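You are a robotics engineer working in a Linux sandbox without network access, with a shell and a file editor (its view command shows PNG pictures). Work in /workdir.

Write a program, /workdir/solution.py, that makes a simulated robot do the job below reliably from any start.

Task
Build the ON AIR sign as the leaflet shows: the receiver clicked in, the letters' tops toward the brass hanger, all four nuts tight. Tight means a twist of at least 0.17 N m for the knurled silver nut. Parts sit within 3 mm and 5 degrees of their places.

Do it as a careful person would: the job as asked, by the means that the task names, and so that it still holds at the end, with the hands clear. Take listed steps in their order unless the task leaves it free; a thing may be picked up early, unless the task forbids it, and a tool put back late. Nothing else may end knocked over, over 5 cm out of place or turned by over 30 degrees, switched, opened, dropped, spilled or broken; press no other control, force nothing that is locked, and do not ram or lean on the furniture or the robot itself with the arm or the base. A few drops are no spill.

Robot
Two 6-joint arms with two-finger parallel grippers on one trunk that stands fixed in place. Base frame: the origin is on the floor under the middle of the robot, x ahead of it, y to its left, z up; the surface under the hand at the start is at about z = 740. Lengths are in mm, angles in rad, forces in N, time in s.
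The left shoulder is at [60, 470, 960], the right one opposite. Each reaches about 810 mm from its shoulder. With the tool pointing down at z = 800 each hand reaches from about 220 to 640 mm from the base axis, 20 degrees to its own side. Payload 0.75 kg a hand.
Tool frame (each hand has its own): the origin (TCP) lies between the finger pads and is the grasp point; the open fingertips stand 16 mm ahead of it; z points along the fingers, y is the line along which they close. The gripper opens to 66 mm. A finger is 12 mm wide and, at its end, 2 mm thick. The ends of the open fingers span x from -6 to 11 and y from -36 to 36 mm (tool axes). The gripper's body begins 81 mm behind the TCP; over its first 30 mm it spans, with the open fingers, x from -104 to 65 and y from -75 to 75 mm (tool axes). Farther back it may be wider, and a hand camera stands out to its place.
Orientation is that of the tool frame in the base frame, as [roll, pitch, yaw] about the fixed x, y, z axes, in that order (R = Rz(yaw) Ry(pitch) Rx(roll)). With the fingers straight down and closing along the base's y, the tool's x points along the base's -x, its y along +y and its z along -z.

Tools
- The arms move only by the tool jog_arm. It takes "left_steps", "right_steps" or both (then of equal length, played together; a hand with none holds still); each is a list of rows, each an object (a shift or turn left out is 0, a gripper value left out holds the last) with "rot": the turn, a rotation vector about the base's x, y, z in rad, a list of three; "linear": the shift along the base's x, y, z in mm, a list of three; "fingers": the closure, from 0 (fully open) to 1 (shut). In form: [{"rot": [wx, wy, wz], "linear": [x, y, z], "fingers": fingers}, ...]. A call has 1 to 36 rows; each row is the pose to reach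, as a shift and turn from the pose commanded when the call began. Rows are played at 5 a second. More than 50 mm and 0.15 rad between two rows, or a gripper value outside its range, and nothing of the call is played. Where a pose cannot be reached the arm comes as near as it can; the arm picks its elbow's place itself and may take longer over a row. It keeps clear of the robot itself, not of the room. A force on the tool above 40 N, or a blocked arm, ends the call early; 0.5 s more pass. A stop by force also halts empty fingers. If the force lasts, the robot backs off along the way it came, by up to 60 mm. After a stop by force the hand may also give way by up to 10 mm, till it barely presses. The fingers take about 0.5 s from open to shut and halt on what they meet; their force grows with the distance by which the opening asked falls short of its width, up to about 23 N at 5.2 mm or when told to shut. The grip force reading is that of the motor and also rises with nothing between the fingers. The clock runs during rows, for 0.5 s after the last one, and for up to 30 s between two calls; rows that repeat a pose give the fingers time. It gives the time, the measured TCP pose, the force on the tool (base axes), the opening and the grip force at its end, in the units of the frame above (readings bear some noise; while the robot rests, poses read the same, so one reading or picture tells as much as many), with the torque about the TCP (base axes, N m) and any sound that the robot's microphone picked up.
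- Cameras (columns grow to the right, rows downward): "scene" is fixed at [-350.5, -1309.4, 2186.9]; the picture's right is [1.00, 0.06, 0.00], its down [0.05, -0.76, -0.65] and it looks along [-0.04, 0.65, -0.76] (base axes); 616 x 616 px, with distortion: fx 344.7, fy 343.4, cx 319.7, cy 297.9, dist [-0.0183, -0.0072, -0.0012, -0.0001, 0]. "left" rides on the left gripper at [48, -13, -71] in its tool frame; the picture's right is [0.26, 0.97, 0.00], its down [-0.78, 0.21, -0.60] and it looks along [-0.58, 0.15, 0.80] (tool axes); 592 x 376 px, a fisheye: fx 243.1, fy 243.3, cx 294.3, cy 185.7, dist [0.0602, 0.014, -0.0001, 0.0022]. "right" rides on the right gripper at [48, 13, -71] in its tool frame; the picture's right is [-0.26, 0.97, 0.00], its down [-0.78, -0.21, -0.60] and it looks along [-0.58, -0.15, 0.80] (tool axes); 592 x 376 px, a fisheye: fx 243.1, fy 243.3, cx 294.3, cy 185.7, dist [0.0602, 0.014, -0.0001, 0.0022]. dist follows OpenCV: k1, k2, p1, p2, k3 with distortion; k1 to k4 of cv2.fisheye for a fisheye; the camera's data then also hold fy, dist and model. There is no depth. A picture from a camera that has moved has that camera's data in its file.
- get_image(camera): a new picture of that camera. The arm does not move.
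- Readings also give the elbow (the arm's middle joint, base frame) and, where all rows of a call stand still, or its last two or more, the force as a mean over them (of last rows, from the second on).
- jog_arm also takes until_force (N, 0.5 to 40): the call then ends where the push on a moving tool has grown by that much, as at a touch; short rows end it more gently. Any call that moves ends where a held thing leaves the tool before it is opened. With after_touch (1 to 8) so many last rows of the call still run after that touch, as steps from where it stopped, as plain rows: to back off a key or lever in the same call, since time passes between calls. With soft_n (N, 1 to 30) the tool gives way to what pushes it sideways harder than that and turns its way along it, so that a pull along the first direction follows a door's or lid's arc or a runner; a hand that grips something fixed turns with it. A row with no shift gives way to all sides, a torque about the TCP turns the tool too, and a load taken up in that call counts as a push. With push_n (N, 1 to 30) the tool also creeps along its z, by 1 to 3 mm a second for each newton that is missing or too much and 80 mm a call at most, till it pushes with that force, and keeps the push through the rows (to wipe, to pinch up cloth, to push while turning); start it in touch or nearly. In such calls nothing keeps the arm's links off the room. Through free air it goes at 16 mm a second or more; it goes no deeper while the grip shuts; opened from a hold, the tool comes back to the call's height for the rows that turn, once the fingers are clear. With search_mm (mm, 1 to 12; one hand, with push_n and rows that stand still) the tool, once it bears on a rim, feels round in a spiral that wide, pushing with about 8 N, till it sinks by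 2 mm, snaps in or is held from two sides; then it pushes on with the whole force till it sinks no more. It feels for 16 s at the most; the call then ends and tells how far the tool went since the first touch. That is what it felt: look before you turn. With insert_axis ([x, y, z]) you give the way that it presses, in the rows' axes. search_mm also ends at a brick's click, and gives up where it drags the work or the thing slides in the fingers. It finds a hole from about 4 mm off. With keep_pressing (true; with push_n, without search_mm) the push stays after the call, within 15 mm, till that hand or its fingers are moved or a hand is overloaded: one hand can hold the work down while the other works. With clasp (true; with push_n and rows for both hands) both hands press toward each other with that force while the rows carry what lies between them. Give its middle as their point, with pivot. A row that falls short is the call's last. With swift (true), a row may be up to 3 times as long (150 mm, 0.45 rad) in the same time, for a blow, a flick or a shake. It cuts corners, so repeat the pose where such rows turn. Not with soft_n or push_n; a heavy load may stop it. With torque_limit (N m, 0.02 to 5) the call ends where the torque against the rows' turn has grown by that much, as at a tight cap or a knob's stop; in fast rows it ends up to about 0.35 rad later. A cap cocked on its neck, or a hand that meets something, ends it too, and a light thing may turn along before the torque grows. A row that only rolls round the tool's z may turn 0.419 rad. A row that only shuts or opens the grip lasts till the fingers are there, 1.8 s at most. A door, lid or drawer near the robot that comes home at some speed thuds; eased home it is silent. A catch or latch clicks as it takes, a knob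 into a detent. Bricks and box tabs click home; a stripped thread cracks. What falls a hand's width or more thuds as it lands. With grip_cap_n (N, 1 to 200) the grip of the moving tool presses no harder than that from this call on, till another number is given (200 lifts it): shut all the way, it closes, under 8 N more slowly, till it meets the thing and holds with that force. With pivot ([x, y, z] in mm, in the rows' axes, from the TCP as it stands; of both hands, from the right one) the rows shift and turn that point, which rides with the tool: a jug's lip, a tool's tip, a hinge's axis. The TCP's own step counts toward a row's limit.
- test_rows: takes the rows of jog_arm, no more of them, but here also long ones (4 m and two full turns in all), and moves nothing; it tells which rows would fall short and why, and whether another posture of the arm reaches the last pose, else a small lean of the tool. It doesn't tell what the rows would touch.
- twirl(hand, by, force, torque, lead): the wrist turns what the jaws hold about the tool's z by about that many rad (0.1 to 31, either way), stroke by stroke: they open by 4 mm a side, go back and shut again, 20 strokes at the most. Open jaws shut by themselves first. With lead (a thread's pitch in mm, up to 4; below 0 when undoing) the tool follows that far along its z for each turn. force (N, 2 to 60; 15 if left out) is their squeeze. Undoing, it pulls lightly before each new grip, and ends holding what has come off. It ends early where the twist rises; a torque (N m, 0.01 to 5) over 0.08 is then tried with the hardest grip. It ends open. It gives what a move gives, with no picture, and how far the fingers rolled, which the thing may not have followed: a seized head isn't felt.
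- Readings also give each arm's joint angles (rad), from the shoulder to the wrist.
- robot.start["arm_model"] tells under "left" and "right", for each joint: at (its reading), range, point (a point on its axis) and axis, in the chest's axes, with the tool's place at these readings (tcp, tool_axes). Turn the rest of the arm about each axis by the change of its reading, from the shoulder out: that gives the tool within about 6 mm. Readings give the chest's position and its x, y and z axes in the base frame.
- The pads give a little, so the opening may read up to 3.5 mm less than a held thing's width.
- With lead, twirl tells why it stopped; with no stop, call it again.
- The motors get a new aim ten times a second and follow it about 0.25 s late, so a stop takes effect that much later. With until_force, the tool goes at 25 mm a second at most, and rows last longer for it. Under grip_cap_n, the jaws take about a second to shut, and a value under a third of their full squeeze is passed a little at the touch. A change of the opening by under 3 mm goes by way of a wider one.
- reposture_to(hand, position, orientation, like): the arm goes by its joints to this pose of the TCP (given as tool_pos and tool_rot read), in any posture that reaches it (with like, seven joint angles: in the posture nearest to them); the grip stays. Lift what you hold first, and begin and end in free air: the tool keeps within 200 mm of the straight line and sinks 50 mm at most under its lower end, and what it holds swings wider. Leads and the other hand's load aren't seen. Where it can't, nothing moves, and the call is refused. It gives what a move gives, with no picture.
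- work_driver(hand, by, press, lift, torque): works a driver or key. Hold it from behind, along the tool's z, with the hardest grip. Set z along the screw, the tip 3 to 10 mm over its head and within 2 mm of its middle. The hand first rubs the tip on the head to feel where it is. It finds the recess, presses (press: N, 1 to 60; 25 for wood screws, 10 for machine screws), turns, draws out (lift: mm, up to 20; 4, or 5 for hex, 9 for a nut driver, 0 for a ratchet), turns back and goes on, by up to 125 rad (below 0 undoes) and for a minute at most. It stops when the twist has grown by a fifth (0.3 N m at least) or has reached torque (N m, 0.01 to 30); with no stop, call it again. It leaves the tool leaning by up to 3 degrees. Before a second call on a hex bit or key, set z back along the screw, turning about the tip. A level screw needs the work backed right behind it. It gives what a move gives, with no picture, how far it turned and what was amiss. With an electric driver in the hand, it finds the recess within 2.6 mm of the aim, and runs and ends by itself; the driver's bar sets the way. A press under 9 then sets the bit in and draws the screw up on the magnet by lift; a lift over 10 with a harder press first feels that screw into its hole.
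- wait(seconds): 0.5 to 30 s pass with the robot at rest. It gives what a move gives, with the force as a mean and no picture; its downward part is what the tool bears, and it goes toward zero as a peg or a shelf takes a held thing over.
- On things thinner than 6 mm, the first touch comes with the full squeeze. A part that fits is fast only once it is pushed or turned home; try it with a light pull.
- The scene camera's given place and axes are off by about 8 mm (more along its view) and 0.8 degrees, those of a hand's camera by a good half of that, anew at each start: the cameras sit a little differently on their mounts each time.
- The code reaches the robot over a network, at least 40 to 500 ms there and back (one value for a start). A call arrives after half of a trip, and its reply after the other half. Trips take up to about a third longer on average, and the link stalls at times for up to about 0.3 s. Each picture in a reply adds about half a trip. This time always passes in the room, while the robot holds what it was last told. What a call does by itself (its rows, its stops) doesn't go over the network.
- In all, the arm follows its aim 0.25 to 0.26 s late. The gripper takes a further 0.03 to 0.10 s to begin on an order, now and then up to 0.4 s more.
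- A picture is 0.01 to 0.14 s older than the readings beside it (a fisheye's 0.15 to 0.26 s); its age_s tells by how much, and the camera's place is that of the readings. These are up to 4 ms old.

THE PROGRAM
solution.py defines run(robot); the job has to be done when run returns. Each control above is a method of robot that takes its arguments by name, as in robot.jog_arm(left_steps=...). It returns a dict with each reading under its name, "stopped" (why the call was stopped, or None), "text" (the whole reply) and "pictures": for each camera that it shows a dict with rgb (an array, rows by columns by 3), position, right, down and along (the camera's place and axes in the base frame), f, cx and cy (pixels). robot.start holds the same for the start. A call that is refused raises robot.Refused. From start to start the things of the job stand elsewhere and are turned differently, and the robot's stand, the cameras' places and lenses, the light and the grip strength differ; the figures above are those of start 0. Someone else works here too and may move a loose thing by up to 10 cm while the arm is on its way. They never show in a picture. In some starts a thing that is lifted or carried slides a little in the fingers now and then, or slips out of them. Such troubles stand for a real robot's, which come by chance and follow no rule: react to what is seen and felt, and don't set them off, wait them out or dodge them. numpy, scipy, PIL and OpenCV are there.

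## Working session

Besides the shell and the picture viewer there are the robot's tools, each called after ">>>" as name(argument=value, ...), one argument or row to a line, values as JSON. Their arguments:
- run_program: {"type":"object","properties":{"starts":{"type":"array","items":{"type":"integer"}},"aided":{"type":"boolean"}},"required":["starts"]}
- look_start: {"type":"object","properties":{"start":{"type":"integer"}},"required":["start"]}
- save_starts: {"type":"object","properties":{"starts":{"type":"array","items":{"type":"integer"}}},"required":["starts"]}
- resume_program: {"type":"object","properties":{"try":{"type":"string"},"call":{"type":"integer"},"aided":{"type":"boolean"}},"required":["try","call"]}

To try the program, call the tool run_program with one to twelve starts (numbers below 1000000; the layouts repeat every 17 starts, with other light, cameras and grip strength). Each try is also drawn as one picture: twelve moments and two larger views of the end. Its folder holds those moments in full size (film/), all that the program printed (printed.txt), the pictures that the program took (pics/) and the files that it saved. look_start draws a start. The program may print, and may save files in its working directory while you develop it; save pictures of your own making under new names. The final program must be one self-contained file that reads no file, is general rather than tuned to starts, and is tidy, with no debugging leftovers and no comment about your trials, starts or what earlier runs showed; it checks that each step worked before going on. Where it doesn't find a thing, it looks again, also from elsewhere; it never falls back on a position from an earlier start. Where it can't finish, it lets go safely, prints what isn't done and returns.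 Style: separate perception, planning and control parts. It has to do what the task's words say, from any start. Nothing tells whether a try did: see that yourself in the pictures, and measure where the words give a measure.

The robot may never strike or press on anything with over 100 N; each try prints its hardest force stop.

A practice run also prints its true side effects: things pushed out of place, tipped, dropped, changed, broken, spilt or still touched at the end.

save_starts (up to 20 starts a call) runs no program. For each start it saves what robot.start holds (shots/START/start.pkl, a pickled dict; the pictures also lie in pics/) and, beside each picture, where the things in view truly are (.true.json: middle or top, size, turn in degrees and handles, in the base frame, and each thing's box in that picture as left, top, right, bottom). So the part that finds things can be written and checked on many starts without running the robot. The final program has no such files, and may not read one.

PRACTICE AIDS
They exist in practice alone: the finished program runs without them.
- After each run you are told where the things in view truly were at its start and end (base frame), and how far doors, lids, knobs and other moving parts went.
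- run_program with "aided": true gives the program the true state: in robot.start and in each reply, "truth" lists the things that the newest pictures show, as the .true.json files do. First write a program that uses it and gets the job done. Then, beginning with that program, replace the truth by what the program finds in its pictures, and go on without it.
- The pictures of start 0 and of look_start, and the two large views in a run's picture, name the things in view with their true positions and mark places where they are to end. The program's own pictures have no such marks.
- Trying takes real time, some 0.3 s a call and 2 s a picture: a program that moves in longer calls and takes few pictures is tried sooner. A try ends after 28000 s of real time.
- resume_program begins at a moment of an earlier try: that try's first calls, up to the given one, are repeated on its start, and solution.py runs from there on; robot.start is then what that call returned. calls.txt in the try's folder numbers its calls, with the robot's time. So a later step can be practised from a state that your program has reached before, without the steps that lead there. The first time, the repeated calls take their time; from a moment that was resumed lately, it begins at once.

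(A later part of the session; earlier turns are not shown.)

```bash
cd /workdir && cat src/i_job.py src/dev.py
```

```text
# =====================================================================================
# The job
# =====================================================================================

class Builder:
    """Looks, plans and moves, one checked step after another."""

    # The left hand's views of the table as (x, y, z, yaw, lean, opening); the right hand's are their mirror image.
    SURVEY = [(280, 400, 930, 0, -0.15, 66), (290, 230, 930, 0, -0.1, 66), (290, 60, 930, 0, -0.1, 66),
              (400, 40, 920, -0.9, 0, 66), (380, 100, 900, -0.2, 0.1, 33), (470, 70, 920, -0.5, 0.3, 66),
              (540, 230, 930, -0.2, 0.3, 66), (480, 230, 930, -1.4, 0.1, 66), (530, 400, 930, 0, 0.1, 66),
              (410, 400, 930, 0, 0, 66)]
    SIDE = {"left": 1, "right": -1}

    def __init__(self, robot):
        self.calibration, self.scene = Calibration(), Scene()
        self.arms = Arms(robot, self.calibration)
        self.planner = Planner(self.calibration, self.scene)
        self.load = {hand: None for hand in HANDS}

    # ----- getting about and looking

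    def travel(self, hand, goal, opening=None):
        other = HANDS[hand == "left"]
        if self.SIDE[other] * self.arms.tool(other)[1, 3] < 330 and self.SIDE[hand] * goal[1, 3] < 330:
            self.park(other)
        load = self.load[hand]
        points = gripper_points(round(max(self.arms.gap(hand), opening or 0)))
        points = points if load is None else np.vstack([points, load_points(load)])
        path = self.planner.path(hand, self.arms.tool(hand), goal, points, self.planner.relief())
        if path is None:
            raise Trouble("a pose was out of reach")
        self.arms.follow(hand, path, 22.0 if load and load.kind in PANELS else 36.0, opening)

    def park(self, hand):
        self.travel(hand, tool_pose([280, 400 * self.SIDE[hand], 930], 0, -0.15), OPEN)

    def look_at(self, xy, turn=0.0):
        hand, tool = self.planner.viewpoint(xy, turn)
        self.travel(hand, tool, OPEN)
        return self.arms.look(hand)

    def look_over_table(self, shift=0.0):
        views = []
        for hand, side in self.SIDE.items():
            for x, y, z, yaw, lean, opening in self.SURVEY:
                self.travel(hand, tool_pose([x - shift, side * (y + shift), z], side * yaw, lean), opening)
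                views.append(self.arms.look(hand))
        return views

    def survey(self):
        for hand in HANDS:
            self.park(hand)
        views = self.look_over_table()
        for hand in HANDS:
            self.calibration.mount[hand] = fit_mount([v for v in views if v.hand == hand], self.arms.nominal_mount[hand])[0]
        views = [self.arms.prepare(view) for view in views]
        if not all(calibrate_on_board(views, self.calibration).values()):
            raise Trouble("the back board wasn't found")
        for kind in PANELS:
            panel = spot_panel(views, self.calibration, kind)
            if panel is None:
                raise Trouble(f"the {NAMES[kind]} wasn't found")
            self.scene.panels[kind] = panel
            rest = spot_rest(views, self.calibration, panel)
            if rest is not None:
                self.scene.rests[kind] = rest
        trace("rests", *[r[:3, 3] for r in self.scene.rests.values()])
        update_parts(self.scene, views, self.calibration)
        map_bare_table(self.scene, views, self.calibration)

    def look_again(self, xy):
        update_parts(self.scene, [self.look_at(xy, turn) for turn in (-0.8, 0.8)], self.calibration)

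    # ----- taking and putting down

    def refit(self, hand, thing, span):
        view = self.arms.look(hand)
        camera = self.calibration.camera(view)
        if thing.kind in PANELS:
            fit = refit_panel(view, camera, thing.kind, thing.pose, span)
            found = fit and fit.pose
        else:
            found = refit_part(view, camera, thing, span)
        if found is not None:
            thing.pose = found
        return found is not None

    def close_on(self, grasp, name):
        self.arms.set_opening(grasp.hand, 0)
        gap = self.arms.gap(grasp.hand)
        trace("grip", name, gap, grasp.width)
        if not grasp.width - 4.5 < gap < grasp.width + 1.5:
            self.arms.set_opening(grasp.hand, max(gap + 8, grasp.opening))
            raise Trouble(f"the fingers missed the {name}")

    def take(self, thing, grasp):
        hand, arms = grasp.hand, self.arms
        trace("TAKE", thing.kind, hand, thing.xy, "lean", lean_of(grasp.grip), "cost", float(grasp.cost))
        self.travel(hand, raised(thing.pose @ grasp.grip, 70), OPEN)
        seen = self.refit(hand, thing, 12)
        arms.move(hand, raised(thing.pose @ grasp.grip, max(HEIGHT[thing.kind], 14) + 10), opening=grasp.opening)
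        if not self.refit(hand, thing, 6):
            arms.move(hand, raised(arms.tool(hand), 40))
            self.look_again(thing.xy)
            raise Trouble(f"the {NAMES[thing.kind]} was no longer in its place")
        arms.move(hand, thing.pose @ grasp.grip, 8)
        arms.settle(hand, thing.pose @ grasp.grip, Slack(1.2, 1.2, 0.02, 0.03), tries=3)
        self.refit(hand, thing, 3)
        self.close_on(grasp, NAMES[thing.kind])
        self.load[hand] = Thing(thing.kind, gripped(thing, arms.tool(hand), grasp.grip))
        self.scene.remove(thing)
        arms.move(hand, raised(arms.tool(hand), 40), 10)
        self.check_load(hand, arms.look(hand))

    def check_load(self, hand, view):
        load = self.load[hand]
        held = measure_held(view, self.calibration.mount[hand], load.kind, load.pose)
        if held is not None:
            load.pose = held

    def let_go(self, hand, opening, rise):
        self.arms.set_opening(hand, opening)
        self.load[hand] = None
        self.arms.move(hand, raised(self.arms.tool(hand), rise), 12)

    def put_down(self, grasp, place):
        hand, load = grasp.hand, self.load[grasp.hand]
        self.travel(hand, raised(place, 25) @ inverse(load.pose))
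        self.check_load(hand, self.arms.look(hand))
        self.arms.move(hand, raised(place, 3) @ inverse(load.pose), 8)
        point = carry(load.pose, -HEIGHT[load.kind] * UP)
        self.arms.dip(hand, (self.arms.tool(hand) @ load.pose)[2, 3] - place[2, 3] + 3, point)
        now = self.arms.tool(hand) @ load.pose
        trace("put", now[:3, 3] - place[:3, 3], np.degrees(lean_of(now)))
        thing = Thing(load.kind, level_pose(now[:2, 3], place[2, 3], yaw_of(now)))
        self.let_go(hand, grasp.opening, 40)
        self.scene.add(thing)
        if not self.refit(hand, thing, 6):
            self.look_again(thing.xy)

    def transfer(self, part, taker, keep_free=None):
        plan = self.planner.transfer(part, taker, keep_free)
        if plan is not None:
            self.take(part, plan[0])
            self.put_down(*plan)
        return plan is not None

    # ----- the board

    def sight(self, hand):
        """The board as the hand's camera sees it now; the hand's load is measured in the same picture."""
        view, load = self.arms.look(hand), self.load[hand]
        if load:
            self.check_load(hand, view)
        board = track_board(view, self.calibration, self.scene, load.pose if load and load.kind == "frame" else None)
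        return self.calibration.board() if board is None else board

    def slide_board(self, goal):
        grasp, arms = self.planner.board_grasp(goal), self.arms
        if grasp is None:
            raise Trouble("the back board can't be taken hold of")
        hand = grasp.hand
        trace("SLIDE", hand, goal[:3, 3], lean_of(grasp.grip), grasp.width)
        self.travel(hand, raised(self.calibration.board() @ grasp.grip, 80), OPEN)
        arms.move(hand, raised(self.sight(hand) @ grasp.grip, 16), opening=grasp.opening)
        hold = self.sight(hand) @ grasp.grip
        arms.move(hand, hold, 8)
        arms.settle(hand, raised(hold, -0.5), Slack(1.5, 1.0, 0.02, 0.03), tries=3)
        board = self.sight(hand)
        self.close_on(grasp, "socket")
        held = inverse(arms.tool(hand)) @ board
        try:
            arms.move(hand, goal @ inverse(held), 7)
        finally:
            self.calibration.set_board(arms.tool(hand) @ held, 6, 0.1)
        self.let_go(hand, grasp.opening, 80)
        arms.set_opening(hand, OPEN)
        self.sight(hand)

    def bring_board(self):
        """Slides the board to where both arms reach it, after moving aside what lies in its way."""
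        goal = self.planner.site()
        if goal is None:
            raise Trouble("no place was found for the back board")
        sweep = self.planner.sweep(goal)
        for _ in range(10):
            parts = self.planner.in_the_way(sweep)
            if not parts:
                return self.slide_board(goal)
            if not any(self.transfer(part, self.planner.taker(part), sweep) for part in parts):
                break
        raise Trouble("the way for the back board can't be cleared")

    # ----- fitting

    def depths(self, hand, seat):
        """How deep the load is over its studs or in its socket, at each mouth, and how far it is to the side."""
        load = self.load[hand]
        off = carry(inverse(self.sight(hand)) @ self.arms.tool(hand) @ load.pose, mouths(load.kind)) - carry(seat, mouths(load.kind))
        trace("depths", ENTRY[load.kind] - off[:, 2], "aside", (off @ (seat @ inverse(load.pose))[:3, :3])[:, :2].ravel(), "F", self.arms.reading[hand + "_wrist_force"])
        return ENTRY[load.kind] - off[:, 2], norm(off[:, :2], axis=1).max()

    def aim(self, hand, seat):
        """Brings the load to 3 mm above its studs or socket, on the line that a dip will follow. Gives its height."""
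        load, arms = self.load[hand], self.arms
        mouth = raised(seat, ENTRY[load.kind])
        slack = Slack(0.5, 1.5, 0.012, 0.03 if load.kind in ROUND else 0.01 if load.kind == "receiver" else 0.004)
        for _ in range(4):
            board = self.sight(hand)
            point = carry(load.pose, -HEIGHT[load.kind] * UP)
            goal = pose(-3 * arms.dip_line(hand, point)) @ board @ mouth @ inverse(load.pose)
            if arms.settle(hand, goal, slack, point, tries=3) == 0:
                break
        height = (arms.tool(hand) @ load.pose)[2, 3] - (board @ mouth)[2, 3]
        trace_aim(self, hand, board @ mouth, height, point, _)
        return height

    def introduce(self, hand, seat):
        load, arms = self.load[hand], self.arms
        mouth = raised(seat, ENTRY[load.kind])
        self.travel(hand, self.calibration.board() @ raised(mouth, 20) @ inverse(load.pose))
        for attempt in range(5):
            arms.move(hand, self.sight(hand) @ raised(mouth, 5) @ inverse(load.pose), 10)
            arms.dip(hand, self.aim(hand, seat) + 7, carry(load.pose, -HEIGHT[load.kind] * UP))
            depths, aside = self.depths(hand, seat)
            if load.kind == "nut":
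                if aside < 1.5:
                    return
            else:
                if depths.min() < 2.5:
                    arms.feel_in(hand, 3 + attempt // 2)
                    depths, aside = self.depths(hand, seat)
                if depths.min() > 2.5 and aside < 3:
                    return
            arms.move(hand, raised(arms.tool(hand), depths.max() + 10), 6)
        raise Trouble(f"the {NAMES[load.kind]} would not go into its place")

    def fit(self, hand, stud):
        load, arms = self.load[hand], self.arms
        seat = self.planner.seat_for(hand, load, stud)
        if seat is None:
            raise Trouble(f"the place of the {NAMES[load.kind]} is out of reach")
        trace("FIT", load.kind, stud, hand, self.planner.distance(hand, carry(self.calibration.board(), seat[:3, 3])))
        self.introduce(hand, seat)
        if load.kind == "receiver":
            arms.press(hand, 9, 8)
            self.depths(hand, seat)
        elif load.kind == "nut":
            self.screw(hand, seat)
        else:
            arms.move(hand, self.calibration.board() @ raised(seat, -1.5) @ inverse(load.pose), 6)
            self.depths(hand, seat)
        self.let_go(hand, arms.gap(hand) + (7 if load.kind == "nut" else 12), 850 - arms.tool(hand)[2, 3])
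        self.scene.fitted.add((load.kind, stud))
        arms.set_opening(hand, OPEN)
        self.sight(hand)

    def screw(self, hand, seat):
        arms = self.arms
        for stroke in range(9):
            start = arms.q[hand][5]
            reply = arms.roll(hand, arms.roll_room(hand)[0], torque_limit=0.3)
            trace("stroke", stroke, float(arms.q[hand][5] - start), arms.tool(hand)[:3, 3], reply[hand + "_moment"], arms.gap(hand))
            track_board(arms.look(hand), self.calibration, self.scene)
            if reply["stopped"]:
                return
            arms.set_opening(hand, 31)
            arms.roll(hand, -min(arms.roll_room(hand)[1], 4.2))
            arms.set_opening(hand, 0)

    def fit_parts(self, kind):
        for _ in range(16):
            studs = [stud for stud in ([None] if kind == "receiver" else range(4)) if not self.scene.has(kind, stud)]
            if not studs:
                return
            trace("STEP", kind)
            choice = self.planner.next_part(kind, studs)
            if choice is not None:
                self.take(*choice[:2])
                self.fit(choice[1].hand, choice[2])
            elif not any(self.transfer(part, self.planner.hands_for(kind, studs[0])[0]) for part in self.scene.loose(kind)):
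                self.uncover(kind)
        raise Trouble(f"no {NAMES[kind]} could be fetched")

    def uncover(self, kind):
        plate = self.scene.panels.get("plate")
        plan = plate and self.planner.plate_aside()
        if plan:
            before = plate.xy
            self.take(plate, plan[0])
            self.put_down(*plan)
            self.look_again(before)
        else:
            update_parts(self.scene, self.look_over_table(), self.calibration)

    def fit_panel(self, kind):
        if self.scene.has(kind):
            return
        trace("STEP", kind)
        panel = self.scene.panels[kind]
        grasp = self.planner.panel_grasp(panel, self.calibration.board() @ seat_pose(kind))
        if grasp is None:
            raise Trouble(f"the {NAMES[kind]} is out of reach")
        self.take(panel, grasp)
        self.fit(grasp.hand, None)

    def build(self):
        if self.scene.bare is None:
            self.survey()
        trace("STEP", "board")
        if not self.scene.fitted and not np.isfinite(self.planner.site_cost(self.calibration.board())):
            self.bring_board()
        for kind in ("receiver", "long", "frame", "short", "plate", "nut"):
            self.fit_panel(kind) if kind in PANELS else self.fit_parts(kind)
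        for hand in HANDS:
            self.park(hand)


def run(robot):
    try:
        Builder(robot).build()
    except Trouble as trouble:
        print("Not done:", trouble)


class Recorder:
    def __init__(self, robot):
        self.robot, self.start, self.Refused, self.log = robot, robot.start, robot.Refused, []

    def __getattr__(self, name):
        def call(**k):
            try:
                r = getattr(self.robot, name)(**k)
            except self.Refused as e:
                self.log.append((name, k, {'refused': str(e)})); raise
            self.log.append((name, k, r)); return r
        return call


_run, _init = run, Builder.__init__
TRACE, SNAPS, RESUME = [], {}, None


def snapshot(b):
    import copy
    t = lambda x: x and (x.kind, x.pose, x.weight)
    s = b.scene
    return copy.deepcopy(dict(cal={k: v for k, v in vars(b.calibration).items() if k != 'kinematics'}, arms={k: v for k, v in vars(b.arms).items() if k in ('q', 'lag', 'nominal_mount')},
        parts=[t(p) for p in s.parts], panels={k: t(p) for k, p in s.panels.items()}, load={k: t(p) for k, p in b.load.items()},
        scene={k: v for k, v in vars(s).items() if k not in ('parts', 'panels')}))


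def restore(b, d):
    t = lambda x: x and Thing(*x)
    vars(b.calibration).update(d['cal']); vars(b.arms).update(d['arms']); vars(b.scene).update(d['scene'])
    b.scene.parts = [t(p) for p in d['parts']]; b.scene.panels = {k: t(p) for k, p in d['panels'].items()}; b.load = {k: t(p) for k, p in d['load'].items()}


def _dev_init(self, robot):
    globals()['BUILDER'] = self
    if RESUME:
        import pickle, base64, zlib
        fake = dict(position=[0, 0, 0], right=[1, 0, 0], down=[0, 1, 0], along=[0, 0, 1])
        robot.start = dict(robot.start, pictures={h: fake for h in HANDS})
    _init(self, robot)
    if RESUME: restore(self, pickle.loads(zlib.decompress(base64.b64decode(RESUME))))


Builder.__init__ = _dev_init


def run(robot):
    import pickle, traceback
    rec = Recorder(robot)
    globals()['REC'] = rec
    try:
        _run(rec)
    except Exception:
        trace('CRASH', traceback.format_exc()); raise
    finally:
        pickle.dump((rec.start, rec.log), open('log.pkl', 'wb')); pickle.dump(SNAPS, open('snaps.pkl', 'wb'))
        if TRACE: open('trace.txt', 'w').write('\n'.join(TRACE) + '\n')


def trace(*a):
    np.set_printoptions(precision=2, suppress=True, linewidth=220)
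    TRACE.append('%d ' % len(REC.log) + ' '.join('%.2f' % x if isinstance(x, float) else str(x) for x in a))
    if a[0] in ('STEP', 'FIT', 'SNAP'): SNAPS[len(REC.log)] = snapshot(BUILDER)


def said(r):
    import re
    return ' | '.join(l for l in r['text'].split('\n') if not re.match('(left|right)[_ ]|chest|t: ', l))


def trace_jog(arms, hand, options, reply):
    if reply["stopped"] or options or "heard" in reply["text"]:
        trace("jog", hand, options, arms.tool(hand)[:3, 3], reply[hand + "_wrist_force"], arms.gap(hand), said(reply))


def trace_aim(b, hand, mouth, height, point, rounds):
    load, tool = b.load[hand], b.arms.tool(hand); M = mouths(load.kind)
    off = carry(tool @ load.pose, M) + height * b.arms.dip_line(hand, point) - carry(mouth, M)
    trace("aim", load.kind, rounds, "h %.1f" % height, (off @ tool[:3, :3] * [1, 1, -1]).ravel(), "yaw %.2f" % np.degrees(step_between(mouth, tool @ load.pose)[5]))
```

```bash
cd /workdir && cat src/c_edges.py src/d_calib.py
```

```text
# =====================================================================================
# Perception: pictures and outlines
# =====================================================================================

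class Lens:
    """The fisheye of a hand camera."""

    def __init__(self, picture):
        self.focal = np.array([picture["f"], picture["fy"]], float)
        self.centre = np.array([picture["cx"], picture["cy"]], float)
        self.k = np.array(picture["dist"], float)
        self.size = picture["rgb"].shape[:2]

    def project(self, points):
        off = np.hypot(points[..., 0], points[..., 1]) + 1e-9
        angle = np.arctan2(off, points[..., 2])
        a2, k = angle * angle, self.k
        scale = angle * (1 + a2 * (k[0] + a2 * (k[1] + a2 * (k[2] + a2 * k[3])))) / off
        return points[..., :2] * scale[..., None] * self.focal + self.centre

    def blind(self, mount, gap):
        """The pixels that show no scene: the picture's rim and the fingers."""
        fingers = np.zeros(self.size, np.uint8)
        share = np.linspace(0, 1, 7)[:, None, None, None]
        for side, hull in itertools.product((-1, 1), FINGER_HULLS):
            corners = np.array(hull, float)
            corners[:, 1] = side * (corners[:, 1] + gap / 2)
            corners = carry(inverse(mount), corners)
            lines = np.round(self.project(corners[:, None] * share + corners[None] * (1 - share))).astype(np.int32)
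            for k, j, i in itertools.combinations(range(len(hull)), 3):
                cv2.fillPoly(fingers, [np.vstack([lines[:, i, j], lines[:, k, i], lines[:, j, k]])], 1)
        return np.maximum(self.rim(), cv2.dilate(fingers, cv2.getStructuringElement(cv2.MORPH_ELLIPSE, (7, 7))))

    def rim(self):
        rows, columns = np.indices(self.size)
        rim = (np.hypot(columns - self.centre[0], rows - self.centre[1]) > 293).astype(np.uint8)
        rim[:4] = rim[-4:] = rim[:, :4] = rim[:, -4:] = 1
        return rim


def sample(image, pixels):
    grid = pixels.reshape(-1, pixels.shape[-2], 2).astype(np.float32)
    values = cv2.remap(image, grid[..., 0], grid[..., 1], cv2.INTER_LINEAR, borderMode=cv2.BORDER_REPLICATE)
    return values.reshape(pixels.shape[:-1] + image.shape[2:])


@dataclass(eq=False)
class View:
    """A hand camera's picture, with the arm's state when it was taken."""
    hand: str
    q: np.ndarray
    gap: float
    lens: Lens
    image: np.ndarray
    blind: np.ndarray = None
    wood: np.ndarray = None
    learnt: bool = False

    def shows(self, pixels):
        return sample(self.blind, pixels) == 0


# An outline has one row for each point on an edge: its place, the edge's direction, the
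# direction out of the thing, and the way the colour changes going out (0: any way).
ANY, BRIGHTER, DARKER = np.zeros(3), np.full(3, 1 / 3), np.full(3, -1 / 3)
TO_WOOD, FROM_RED, FROM_SILVER = np.array([[0.5, 0.35, 0.15], [-0.55, 0.45, 0.3], [0.25, -0.25, -0.9]])


def edge_rows(points, along, outward, colour):
    return np.hstack([np.broadcast_to(part, points.shape) for part in (points, along, outward, colour)])


def edge_line(a, b, outward, colour, count):
    a, b = np.array(a, float), np.array(b, float)
    return edge_rows(a + (np.arange(count)[:, None] + 0.5) / count * (b - a), (b - a) / norm(b - a), outward, colour)


def edge_rectangle(half, z, colour, pitch, corner, centre=(0, 0), hollow=False):
    sides = []
    for axis, sign in itertools.product((0, 1), (-1, 1)):
        out, run = sign * np.eye(3)[axis], (half[1 - axis] - corner) * np.eye(3)[1 - axis]
        middle = np.r_[centre, z] + out * half[axis]
        sides.append(edge_line(middle - run, middle + run, -out if hollow else out, colour, int(2 * norm(run) / pitch)))
    return np.vstack(sides)


def edge_circle(centre, radius, colour, count, hollow=False):
    angle = np.arange(count) * 2 * np.pi / count
    out = np.c_[np.cos(angle), np.sin(angle), 0 * angle]
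    return edge_rows(centre + radius * out, np.cross(UP, out), -out if hollow else out, colour)


def edge_flanks(centre, radius, low, high, eye, colour, count):
    """The two sides of an upright cylinder."""
    towards = eye[:2] - centre
    far = max(norm(towards), 1e-6)
    if far < 4 * radius:
        return np.zeros((0, 12))
    towards, cosine = towards / far, radius / far
    across = np.sqrt(1 - cosine**2) * np.array([-towards[1], towards[0]])
    outs = [cosine * towards + sign * across for sign in (-1, 1)]
    return np.vstack([edge_line(np.r_[centre + radius * out, low], np.r_[centre + radius * out, high],
                                np.r_[out, 0], colour, count) for out in outs])


def lifted(edges, height):
    return edges + height * np.eye(12)[2]


def facing(edges, eye):
    sight = eye - edges[:, :3]
    return (sight * edges[:, 6:9]).sum(1) / norm(sight, axis=1)


def silhouette(top, depth, eye, least=0.03):
    """Of a slab: its top edges on the far side, its bottom edges on the near side."""
    face = facing(top, eye)
    bottom = top[face > least].copy()
    bottom[:, 2] -= depth
    bottom[:, 8] = -1
    return np.vstack([top[face <= 0.03], bottom])


def frame_covers(points, eye, frame):
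    """Which of the points a frame with this pose hides from the eye."""
    points, eye = carry(inverse(frame), points), carry(inverse(frame), eye)
    covered = np.zeros(len(points), bool)
    for z in (0, -SHEET):
        at = np.abs(eye + (points - eye) * ((z - eye[2]) / (points[:, 2] - eye[2]))[:, None])[:, :2]
        covered |= np.all(at < np.add(PANEL, 2), axis=1) & np.any(at > np.subtract(WINDOW, 2), axis=1)
    return covered & (points[:, 2] < -SHEET)


def finger_outline(eye, gap):
    edges = []
    for side in (-1, 1):
        def at(x, out, z):
            return np.array([x, side * (gap / 2 + out), z])
        inner_face_seen = gap / 2 - side * eye[1]
        if inner_face_seen > 8:
            edges.append(edge_line(at(-2.54, 0.45, 11.1), at(-25.19, 6.86, -50), [-1, -0.3 * side, 0], BRIGHTER, 30))
        if inner_face_seen > 12:
            edges.append(edge_line(at(0.4, 0.04, FINGERTIP), at(6.5, 0.04, FINGERTIP), UP, BRIGHTER, 8))
        edges.append(edge_line(at(9.69, 3.96, 11.4), at(16.12, 18.41, -21), [0.3, side, 0.3], BRIGHTER, 24))
    return np.vstack(edges)


def stud_outline(eye, stud, low=0.0):
    tip = edge_circle(np.r_[stud, STUD_HEIGHT], 2.2, ANY, 12)
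    flanks = edge_flanks(stud, STUD_RADIUS, low + 4, STUD_HEIGHT - 3, eye, ANY, max(0, int((48 - low) / 4)))
    return np.vstack([tip[facing(tip, eye) < -0.2], flanks])


def board_outline(eye, receiver_in=False):
    edges = [silhouette(edge_rectangle(PANEL, 0, TO_WOOD, 5, 9), 11.5, eye),
             silhouette(edge_rectangle(SOCKET_OUTER, SOCKET_HEIGHT, DARKER, 3, 2, SOCKET_AT), SOCKET_HEIGHT, eye)]
    if receiver_in:
        edges[1] = edges[1][facing(edges[1], eye) > -0.1]
        top = edge_rectangle(RECEIVER, SEAT["receiver"], DARKER, 3, 2, SOCKET_AT)
        edges.append(top[facing(top, eye) < -0.35])
    else:
        inner = edge_rectangle(SOCKET_INNER, SOCKET_HEIGHT, DARKER, 3, 4, SOCKET_AT, hollow=True)
        edges.append(silhouette(inner, SOCKET_HEIGHT, eye))
    return np.vstack(edges)


def frame_outline(eye):
    rims = [edge_rectangle(PANEL, 0, ANY, 5, 9), edge_rectangle((71.8, 46.7), 0, ANY, 5, 3, hollow=True)]
    return np.vstack([silhouette(rim, SHEET, eye, 0.3) for rim in rims])


def bare_frame_outline(eye):
    holes = [edge_circle(np.r_[stud, 0], BORE["frame"], DARKER, 12, hollow=True) for stud in STUDS]
    return np.vstack([frame_outline(eye)] + holes)


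SPINE, SPINE_ALONG = letter_spine()


def plate_outline(eye):
    """The letters, which are walls with a rounded top."""
    edges = []
    for sign in (-1, 1):
        out = sign * np.c_[SPINE_ALONG[:, 1], -SPINE_ALONG[:, 0]]
        aside, above = ((eye[:2] - SPINE) * out).sum(1), eye[2] - LETTER_AXIS
        angle = np.arctan2(above, aside) - np.arccos(np.minimum(1, LETTER_RADIUS / np.hypot(aside, above)))
        near = aside > LETTER_RADIUS
        points = np.c_[SPINE + out * LETTER_RADIUS * np.where(near, 1, np.cos(angle))[:, None],
                       np.where(near, LETTER_FOOT, LETTER_AXIS + LETTER_RADIUS * np.sin(angle))]
        edges.append(edge_rows(points, np.c_[SPINE_ALONG, 0 * angle],
                               np.c_[out * np.cos(angle)[:, None], np.sin(angle)], FROM_RED))
    return np.vstack(edges)


def receiver_outline(eye):
    return edge_rectangle(RECEIVER, 0, FROM_SILVER, 2, 2)


def round_outline(eye, kind):
    radius, origin = FACE_RADIUS[kind], np.zeros(3)
    rim = edge_circle(origin, radius, TO_WOOD if kind == "short" else FROM_SILVER, 36)
    if kind == "short":
        edges = [silhouette(rim, HEIGHT[kind], eye), edge_flanks(origin[:2], radius, -12, -2, eye, TO_WOOD, 5)]
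    else:
        edges = [rim]
    if kind != "nut":
        edges.append(edge_circle(origin, BORE[kind], DARKER, 14, hollow=True))
    return np.vstack(edges)


def held_round_outline(eye, kind):
    """Between the fingers a part's faces mirror all sorts of things, so any change of colour counts."""
    top, origin = edge_circle(np.zeros(3), FACE_RADIUS[kind], ANY, 36), np.zeros(2)
    foot = lifted(edge_circle(np.zeros(3), FACE_RADIUS[kind], ANY, 24), -HEIGHT[kind])
    edges = [top, foot[facing(foot, eye) > 0.1], edge_flanks(origin, RADIUS[kind], 2 - HEIGHT[kind], -3, eye, ANY, 6)]
    if kind != "nut":
        edges.append(edge_circle(np.zeros(3), BORE[kind], ANY, 14, hollow=True))
    return np.vstack(edges)


OUTLINES = {"board": board_outline, "frame": bare_frame_outline, "plate": plate_outline, "receiver": receiver_outline,
            **{kind: functools.partial(round_outline, kind=kind) for kind in ROUND}}


# =====================================================================================
# Perception: fitting outlines to pictures
# =====================================================================================

@dataclass
class Fit:
    """A thing's pose, how firmly the picture fixes it, and how much of its outline agrees."""
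    pose: np.ndarray
    firmness: np.ndarray
    agreeing: int
    shown: int

    @property
    def share(self):
        return self.agreeing / max(self.shown, 1)


def projected(view, seen, edges):
    """Pixels, outward normals and tangents of the edges of a thing with the pose `seen` in the camera."""
    points = carry(seen, edges[:, :3])
    pixels = view.lens.project(points)
    along = view.lens.project(points + 0.1 * edges[:, 3:6] @ seen[:3, :3].T) - pixels
    along /= norm(along, axis=1, keepdims=True) + 1e-12
    out = view.lens.project(points + 0.1 * edges[:, 6:9] @ seen[:3, :3].T) - pixels
    normal = np.c_[along[:, 1], -along[:, 0]]
    return pixels, normal * np.where((normal * out).sum(1) < 0, -1, 1)[:, None], along


def contrast(change, colour):
    return np.where(np.any(colour != 0, axis=-1), (change * colour).sum(-1), norm(change, axis=-1) / 1.732)


def find_edges(view, seen, edges, reach):
    """Looks across each edge for the nearest strong change of colour."""
    pixels, normal, along = projected(view, seen, edges)
    shown = view.shows(pixels)
    if not shown.any():
        return None
    edges, pixels, normal, along = edges[shown], pixels[shown], normal[shown], along[shown]
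    offsets = np.arange(-reach - 1, reach + 1.01, 0.5)
    strip = pixels[:, None] + offsets[:, None] * normal[:, None]
    colours = sum(sample(view.image, strip + k * along[:, None]) for k in (-1, 0, 1)) / 3
    score, offsets = contrast(colours[:, 2:] - colours[:, :-2], edges[:, None, 9:]), offsets[1:-1]
    peak = (score[:, 1:-1] >= score[:, :-2]) & (score[:, 1:-1] > score[:, 2:]) & view.shows(strip[:, 2:-2])
    merit = peak * np.sqrt(np.maximum(score[:, 1:-1], 0)) * np.exp(-0.5 * (offsets[1:-1] / reach) ** 2)
    best, rows = merit.argmax(1) + 1, np.arange(len(edges))
    before, top, after = score[rows, best - 1], score[rows, best], score[rows, best + 1]
    offset = offsets[best] + 0.25 * (before - after) / np.minimum(before - 2 * top + after, -1e-6)
    weight = np.where((merit.max(1) > 0) & (top > 2.5), np.minimum(top / 12, 1), 0)
    return edges[:, :3], pixels + np.clip(offset, -reach, reach)[:, None] * normal, normal, weight


def fit_outline(shots, guess, doubt, reaches):
    """Fits one pose to the shots, each (view, camera pose, outline). `doubt` is the guess's covariance."""
    thing, prior = guess, np.linalg.inv(doubt)
    firmness, agreeing, shown = np.zeros((6, 6)), 0, 0
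    for reach in reaches:
        found = [(view, inverse(camera), find_edges(view, inverse(camera) @ thing,
                                                    outline(carry(inverse(thing), camera[:3, 3])), reach))
                 for view, camera, outline in shots]
        for turn in range(4):
            tolerance = max(0.4, reach / (3 + 1.5 * turn))
            firmness, pull, agreeing, shown = np.zeros((6, 6)), np.zeros(6), 0, 0
            for view, to_camera, edges in found:
                if edges is None:
                    continue
                points, targets, normal, weight = edges
                pixels = view.lens.project(carry(to_camera @ thing, points + 0.01 * np.eye(4, 3, -1)[:, None]))
                miss = ((targets - pixels[0]) * normal).sum(1)
                slope = 100 * ((pixels[1:] - pixels[0]) * normal).sum(2).T
                slope = np.c_[slope, np.cross(points, slope)]
                trust = weight / (1 + (miss / tolerance) ** 2) ** 2 / tolerance**2
                firmness += slope.T @ (trust[:, None] * slope)
                pull += slope.T @ (trust * miss)
                agreeing += int(((weight > 0) & (np.abs(miss) < 0.8)).sum())
                shown += len(miss)
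            thing = stepped(thing, np.linalg.solve(firmness + prior, pull + prior @ step_between(thing, guess)))
    return Fit(thing, firmness, agreeing, shown)


def slide_outline(view, camera, outline, guess, span, turns=(0.0,)):
    """Slides and turns an outline in its own plane to where the picture's edges suit it best."""
    scale = norm(camera[:3, 3] - guess[:3, 3]) / view.lens.focal[0]
    pitch = max(1.2 * scale, span / 14)
    blur = max(1.0, 0.7 * pitch / scale)
    image = cv2.GaussianBlur(view.image, (0, 0), 0.6 * blur)
    ticks = np.arange(-np.ceil(span / pitch), np.ceil(span / pitch) + 1) * pitch
    shifts = np.array([(x, y, 0) for x in ticks for y in ticks if np.hypot(x, y) <= span + pitch])
    best = (-np.inf, guess)
    for turn in turns:
        thing = guess @ pose(axes=rot_z(turn))
        seen = inverse(camera) @ thing
        edges = outline(inverse(seen)[:3, 3])
        edges = edges[::len(edges) // 130 + 1]
        normal = projected(view, seen, edges)[1]
        pixels = view.lens.project(carry(seen, edges[:, :3] + shifts[:, None]))
        change = sample(image, pixels + blur * normal) - sample(image, pixels - blur * normal)
        shown = view.shows(pixels)
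        score = (np.tanh(contrast(change, edges[:, 9:]) / 30) * shown).sum(1) / (shown.sum(1) + 0.2 * len(edges))
        best = max(best, (score.max(), thing @ pose(shifts[score.argmax()])), key=lambda entry: entry[0])
    return best[1]


def fit_mount(views, nominal):
    """Where a camera sits on its gripper, from the outlines of the fingers in its pictures."""
    shots = [(View(v.hand, v.q, v.gap, v.lens, np.minimum(v.image, 110), v.lens.rim()), np.eye(4),
              functools.partial(finger_outline, gap=v.gap)) for v in views]
    about_camera = adjoint(nominal)
    doubt = about_camera @ spread(3, 3, 0.006, 0.006) @ about_camera.T
    starts = [np.zeros(3)] + [sign * 3 * np.eye(3)[axis] for axis in (0, 1) for sign in (-1, 1)]
    fits = [fit_outline(shots[:3], inverse(pose(start) @ nominal), doubt, (24, 14, 8, 4, 2)) for start in starts]
    rough = max(fits, key=lambda fit: fit.agreeing)
    fit = fit_outline(shots, rough.pose, doubt, (4, 2, 2))
    return inverse(fit.pose), fit.share


# =====================================================================================
# Perception: where the hands and the board truly are
# =====================================================================================

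class Calibration:
    """A Kalman filter over each arm's errors (joint offsets, shoulder pose) and the board's place."""

    ARM = {"left": slice(0, 12), "right": slice(12, 24)}
    BOARD = slice(24, 27)
    ARM_DOUBT = np.array([0.015, 0.02, 0.02, 0.04, 0.04, 0.04, 2, 2, 4, 0.004, 0.004, 0.002])
    PICTURE_NOISE = spread(0.7, 0.7, 0.004, 0.004)

    def __init__(self):
        self.kinematics = {hand: Kinematics(hand) for hand in HANDS}
        self.mount = {}
        self.state = np.zeros(27)
        self.covariance = np.diag(np.r_[self.ARM_DOUBT, self.ARM_DOUBT, 1, 1, 1] ** 2)

    def _stand(self, hand, state):
        shoulder = pose(self.kinematics[hand].shoulder)
        return stepped(shoulder, state[self.ARM[hand]][6:]) @ inverse(shoulder)

    def tool(self, hand, q, state=None):
        state = self.state if state is None else state
        return self._stand(hand, state) @ self.kinematics[hand].forward(q + state[self.ARM[hand]][:6])

    def joints(self, hand, tool):
        """The joint readings at which the tool truly has this pose, or None."""
        q = self.kinematics[hand].backward(inverse(self._stand(hand, self.state)) @ tool)
        return None if q is None else q - self.state[self.ARM[hand]][:6]

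    def camera(self, view, state=None):
        return self.tool(view.hand, view.q, state) @ self.mount[view.hand]

    def board(self, state=None):
        x, y, yaw = (self.state if state is None else state)[self.BOARD]
        return level_pose((x, y), TABLE + HEIGHT["board"], yaw)

    def loosen_board(self, shift, yaw):
        self.covariance[self.BOARD, self.BOARD] += np.diag(np.square([shift, shift, yaw]))

    def set_board(self, board, shift, yaw):
        self.state[self.BOARD] = board[0, 3], board[1, 3], yaw_of(board)
        self.covariance[self.BOARD, :] = self.covariance[:, self.BOARD] = 0
        self.loosen_board(shift, yaw)

    def _linearised(self, view, state):
        """The board in the view's camera, how that changes with the state, and the arm's own scatter."""
        def seen(at):
            return inverse(self.camera(view, at)) @ self.board(at)
        here, slope = seen(state), np.zeros((6, 27))
        for i in itertools.chain(range(27)[self.ARM[view.hand]], range(27)[self.BOARD]):
            slope[:, i] = step_between(here, seen(state + 1e-5 * np.eye(27)[i])) / 1e-5
        lever = adjoint(inverse(self.board(state)) @ self.tool(view.hand, view.q, state))
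        return here, slope, lever @ self.PICTURE_NOISE @ lever.T

    def board_doubt(self, view):
        _, slope, noise = self._linearised(view, self.state)
        return slope @ self.covariance @ slope.T + noise

    def learn(self, view, fit):
        """Takes in a fit of the board that was made with the present state."""
        seen = inverse(self.camera(view)) @ fit.pose
        fit_noise = np.linalg.inv(fit.firmness / 6 + np.linalg.inv(spread(30, 30, 0.3, 0.3)))
        state = self.state
        for _ in range(2):
            here, slope, noise = self._linearised(view, state)
            miss = step_between(here, seen) + slope @ (state - self.state)
            total = np.linalg.inv(slope @ self.covariance @ slope.T + noise + fit_noise)
            gain = self.covariance @ slope.T @ total
            state = self.state + gain @ miss
        self.state, self.covariance = state, self.covariance - gain @ slope @ self.covariance
        self.covariance = (self.covariance + self.covariance.T) / 2
```

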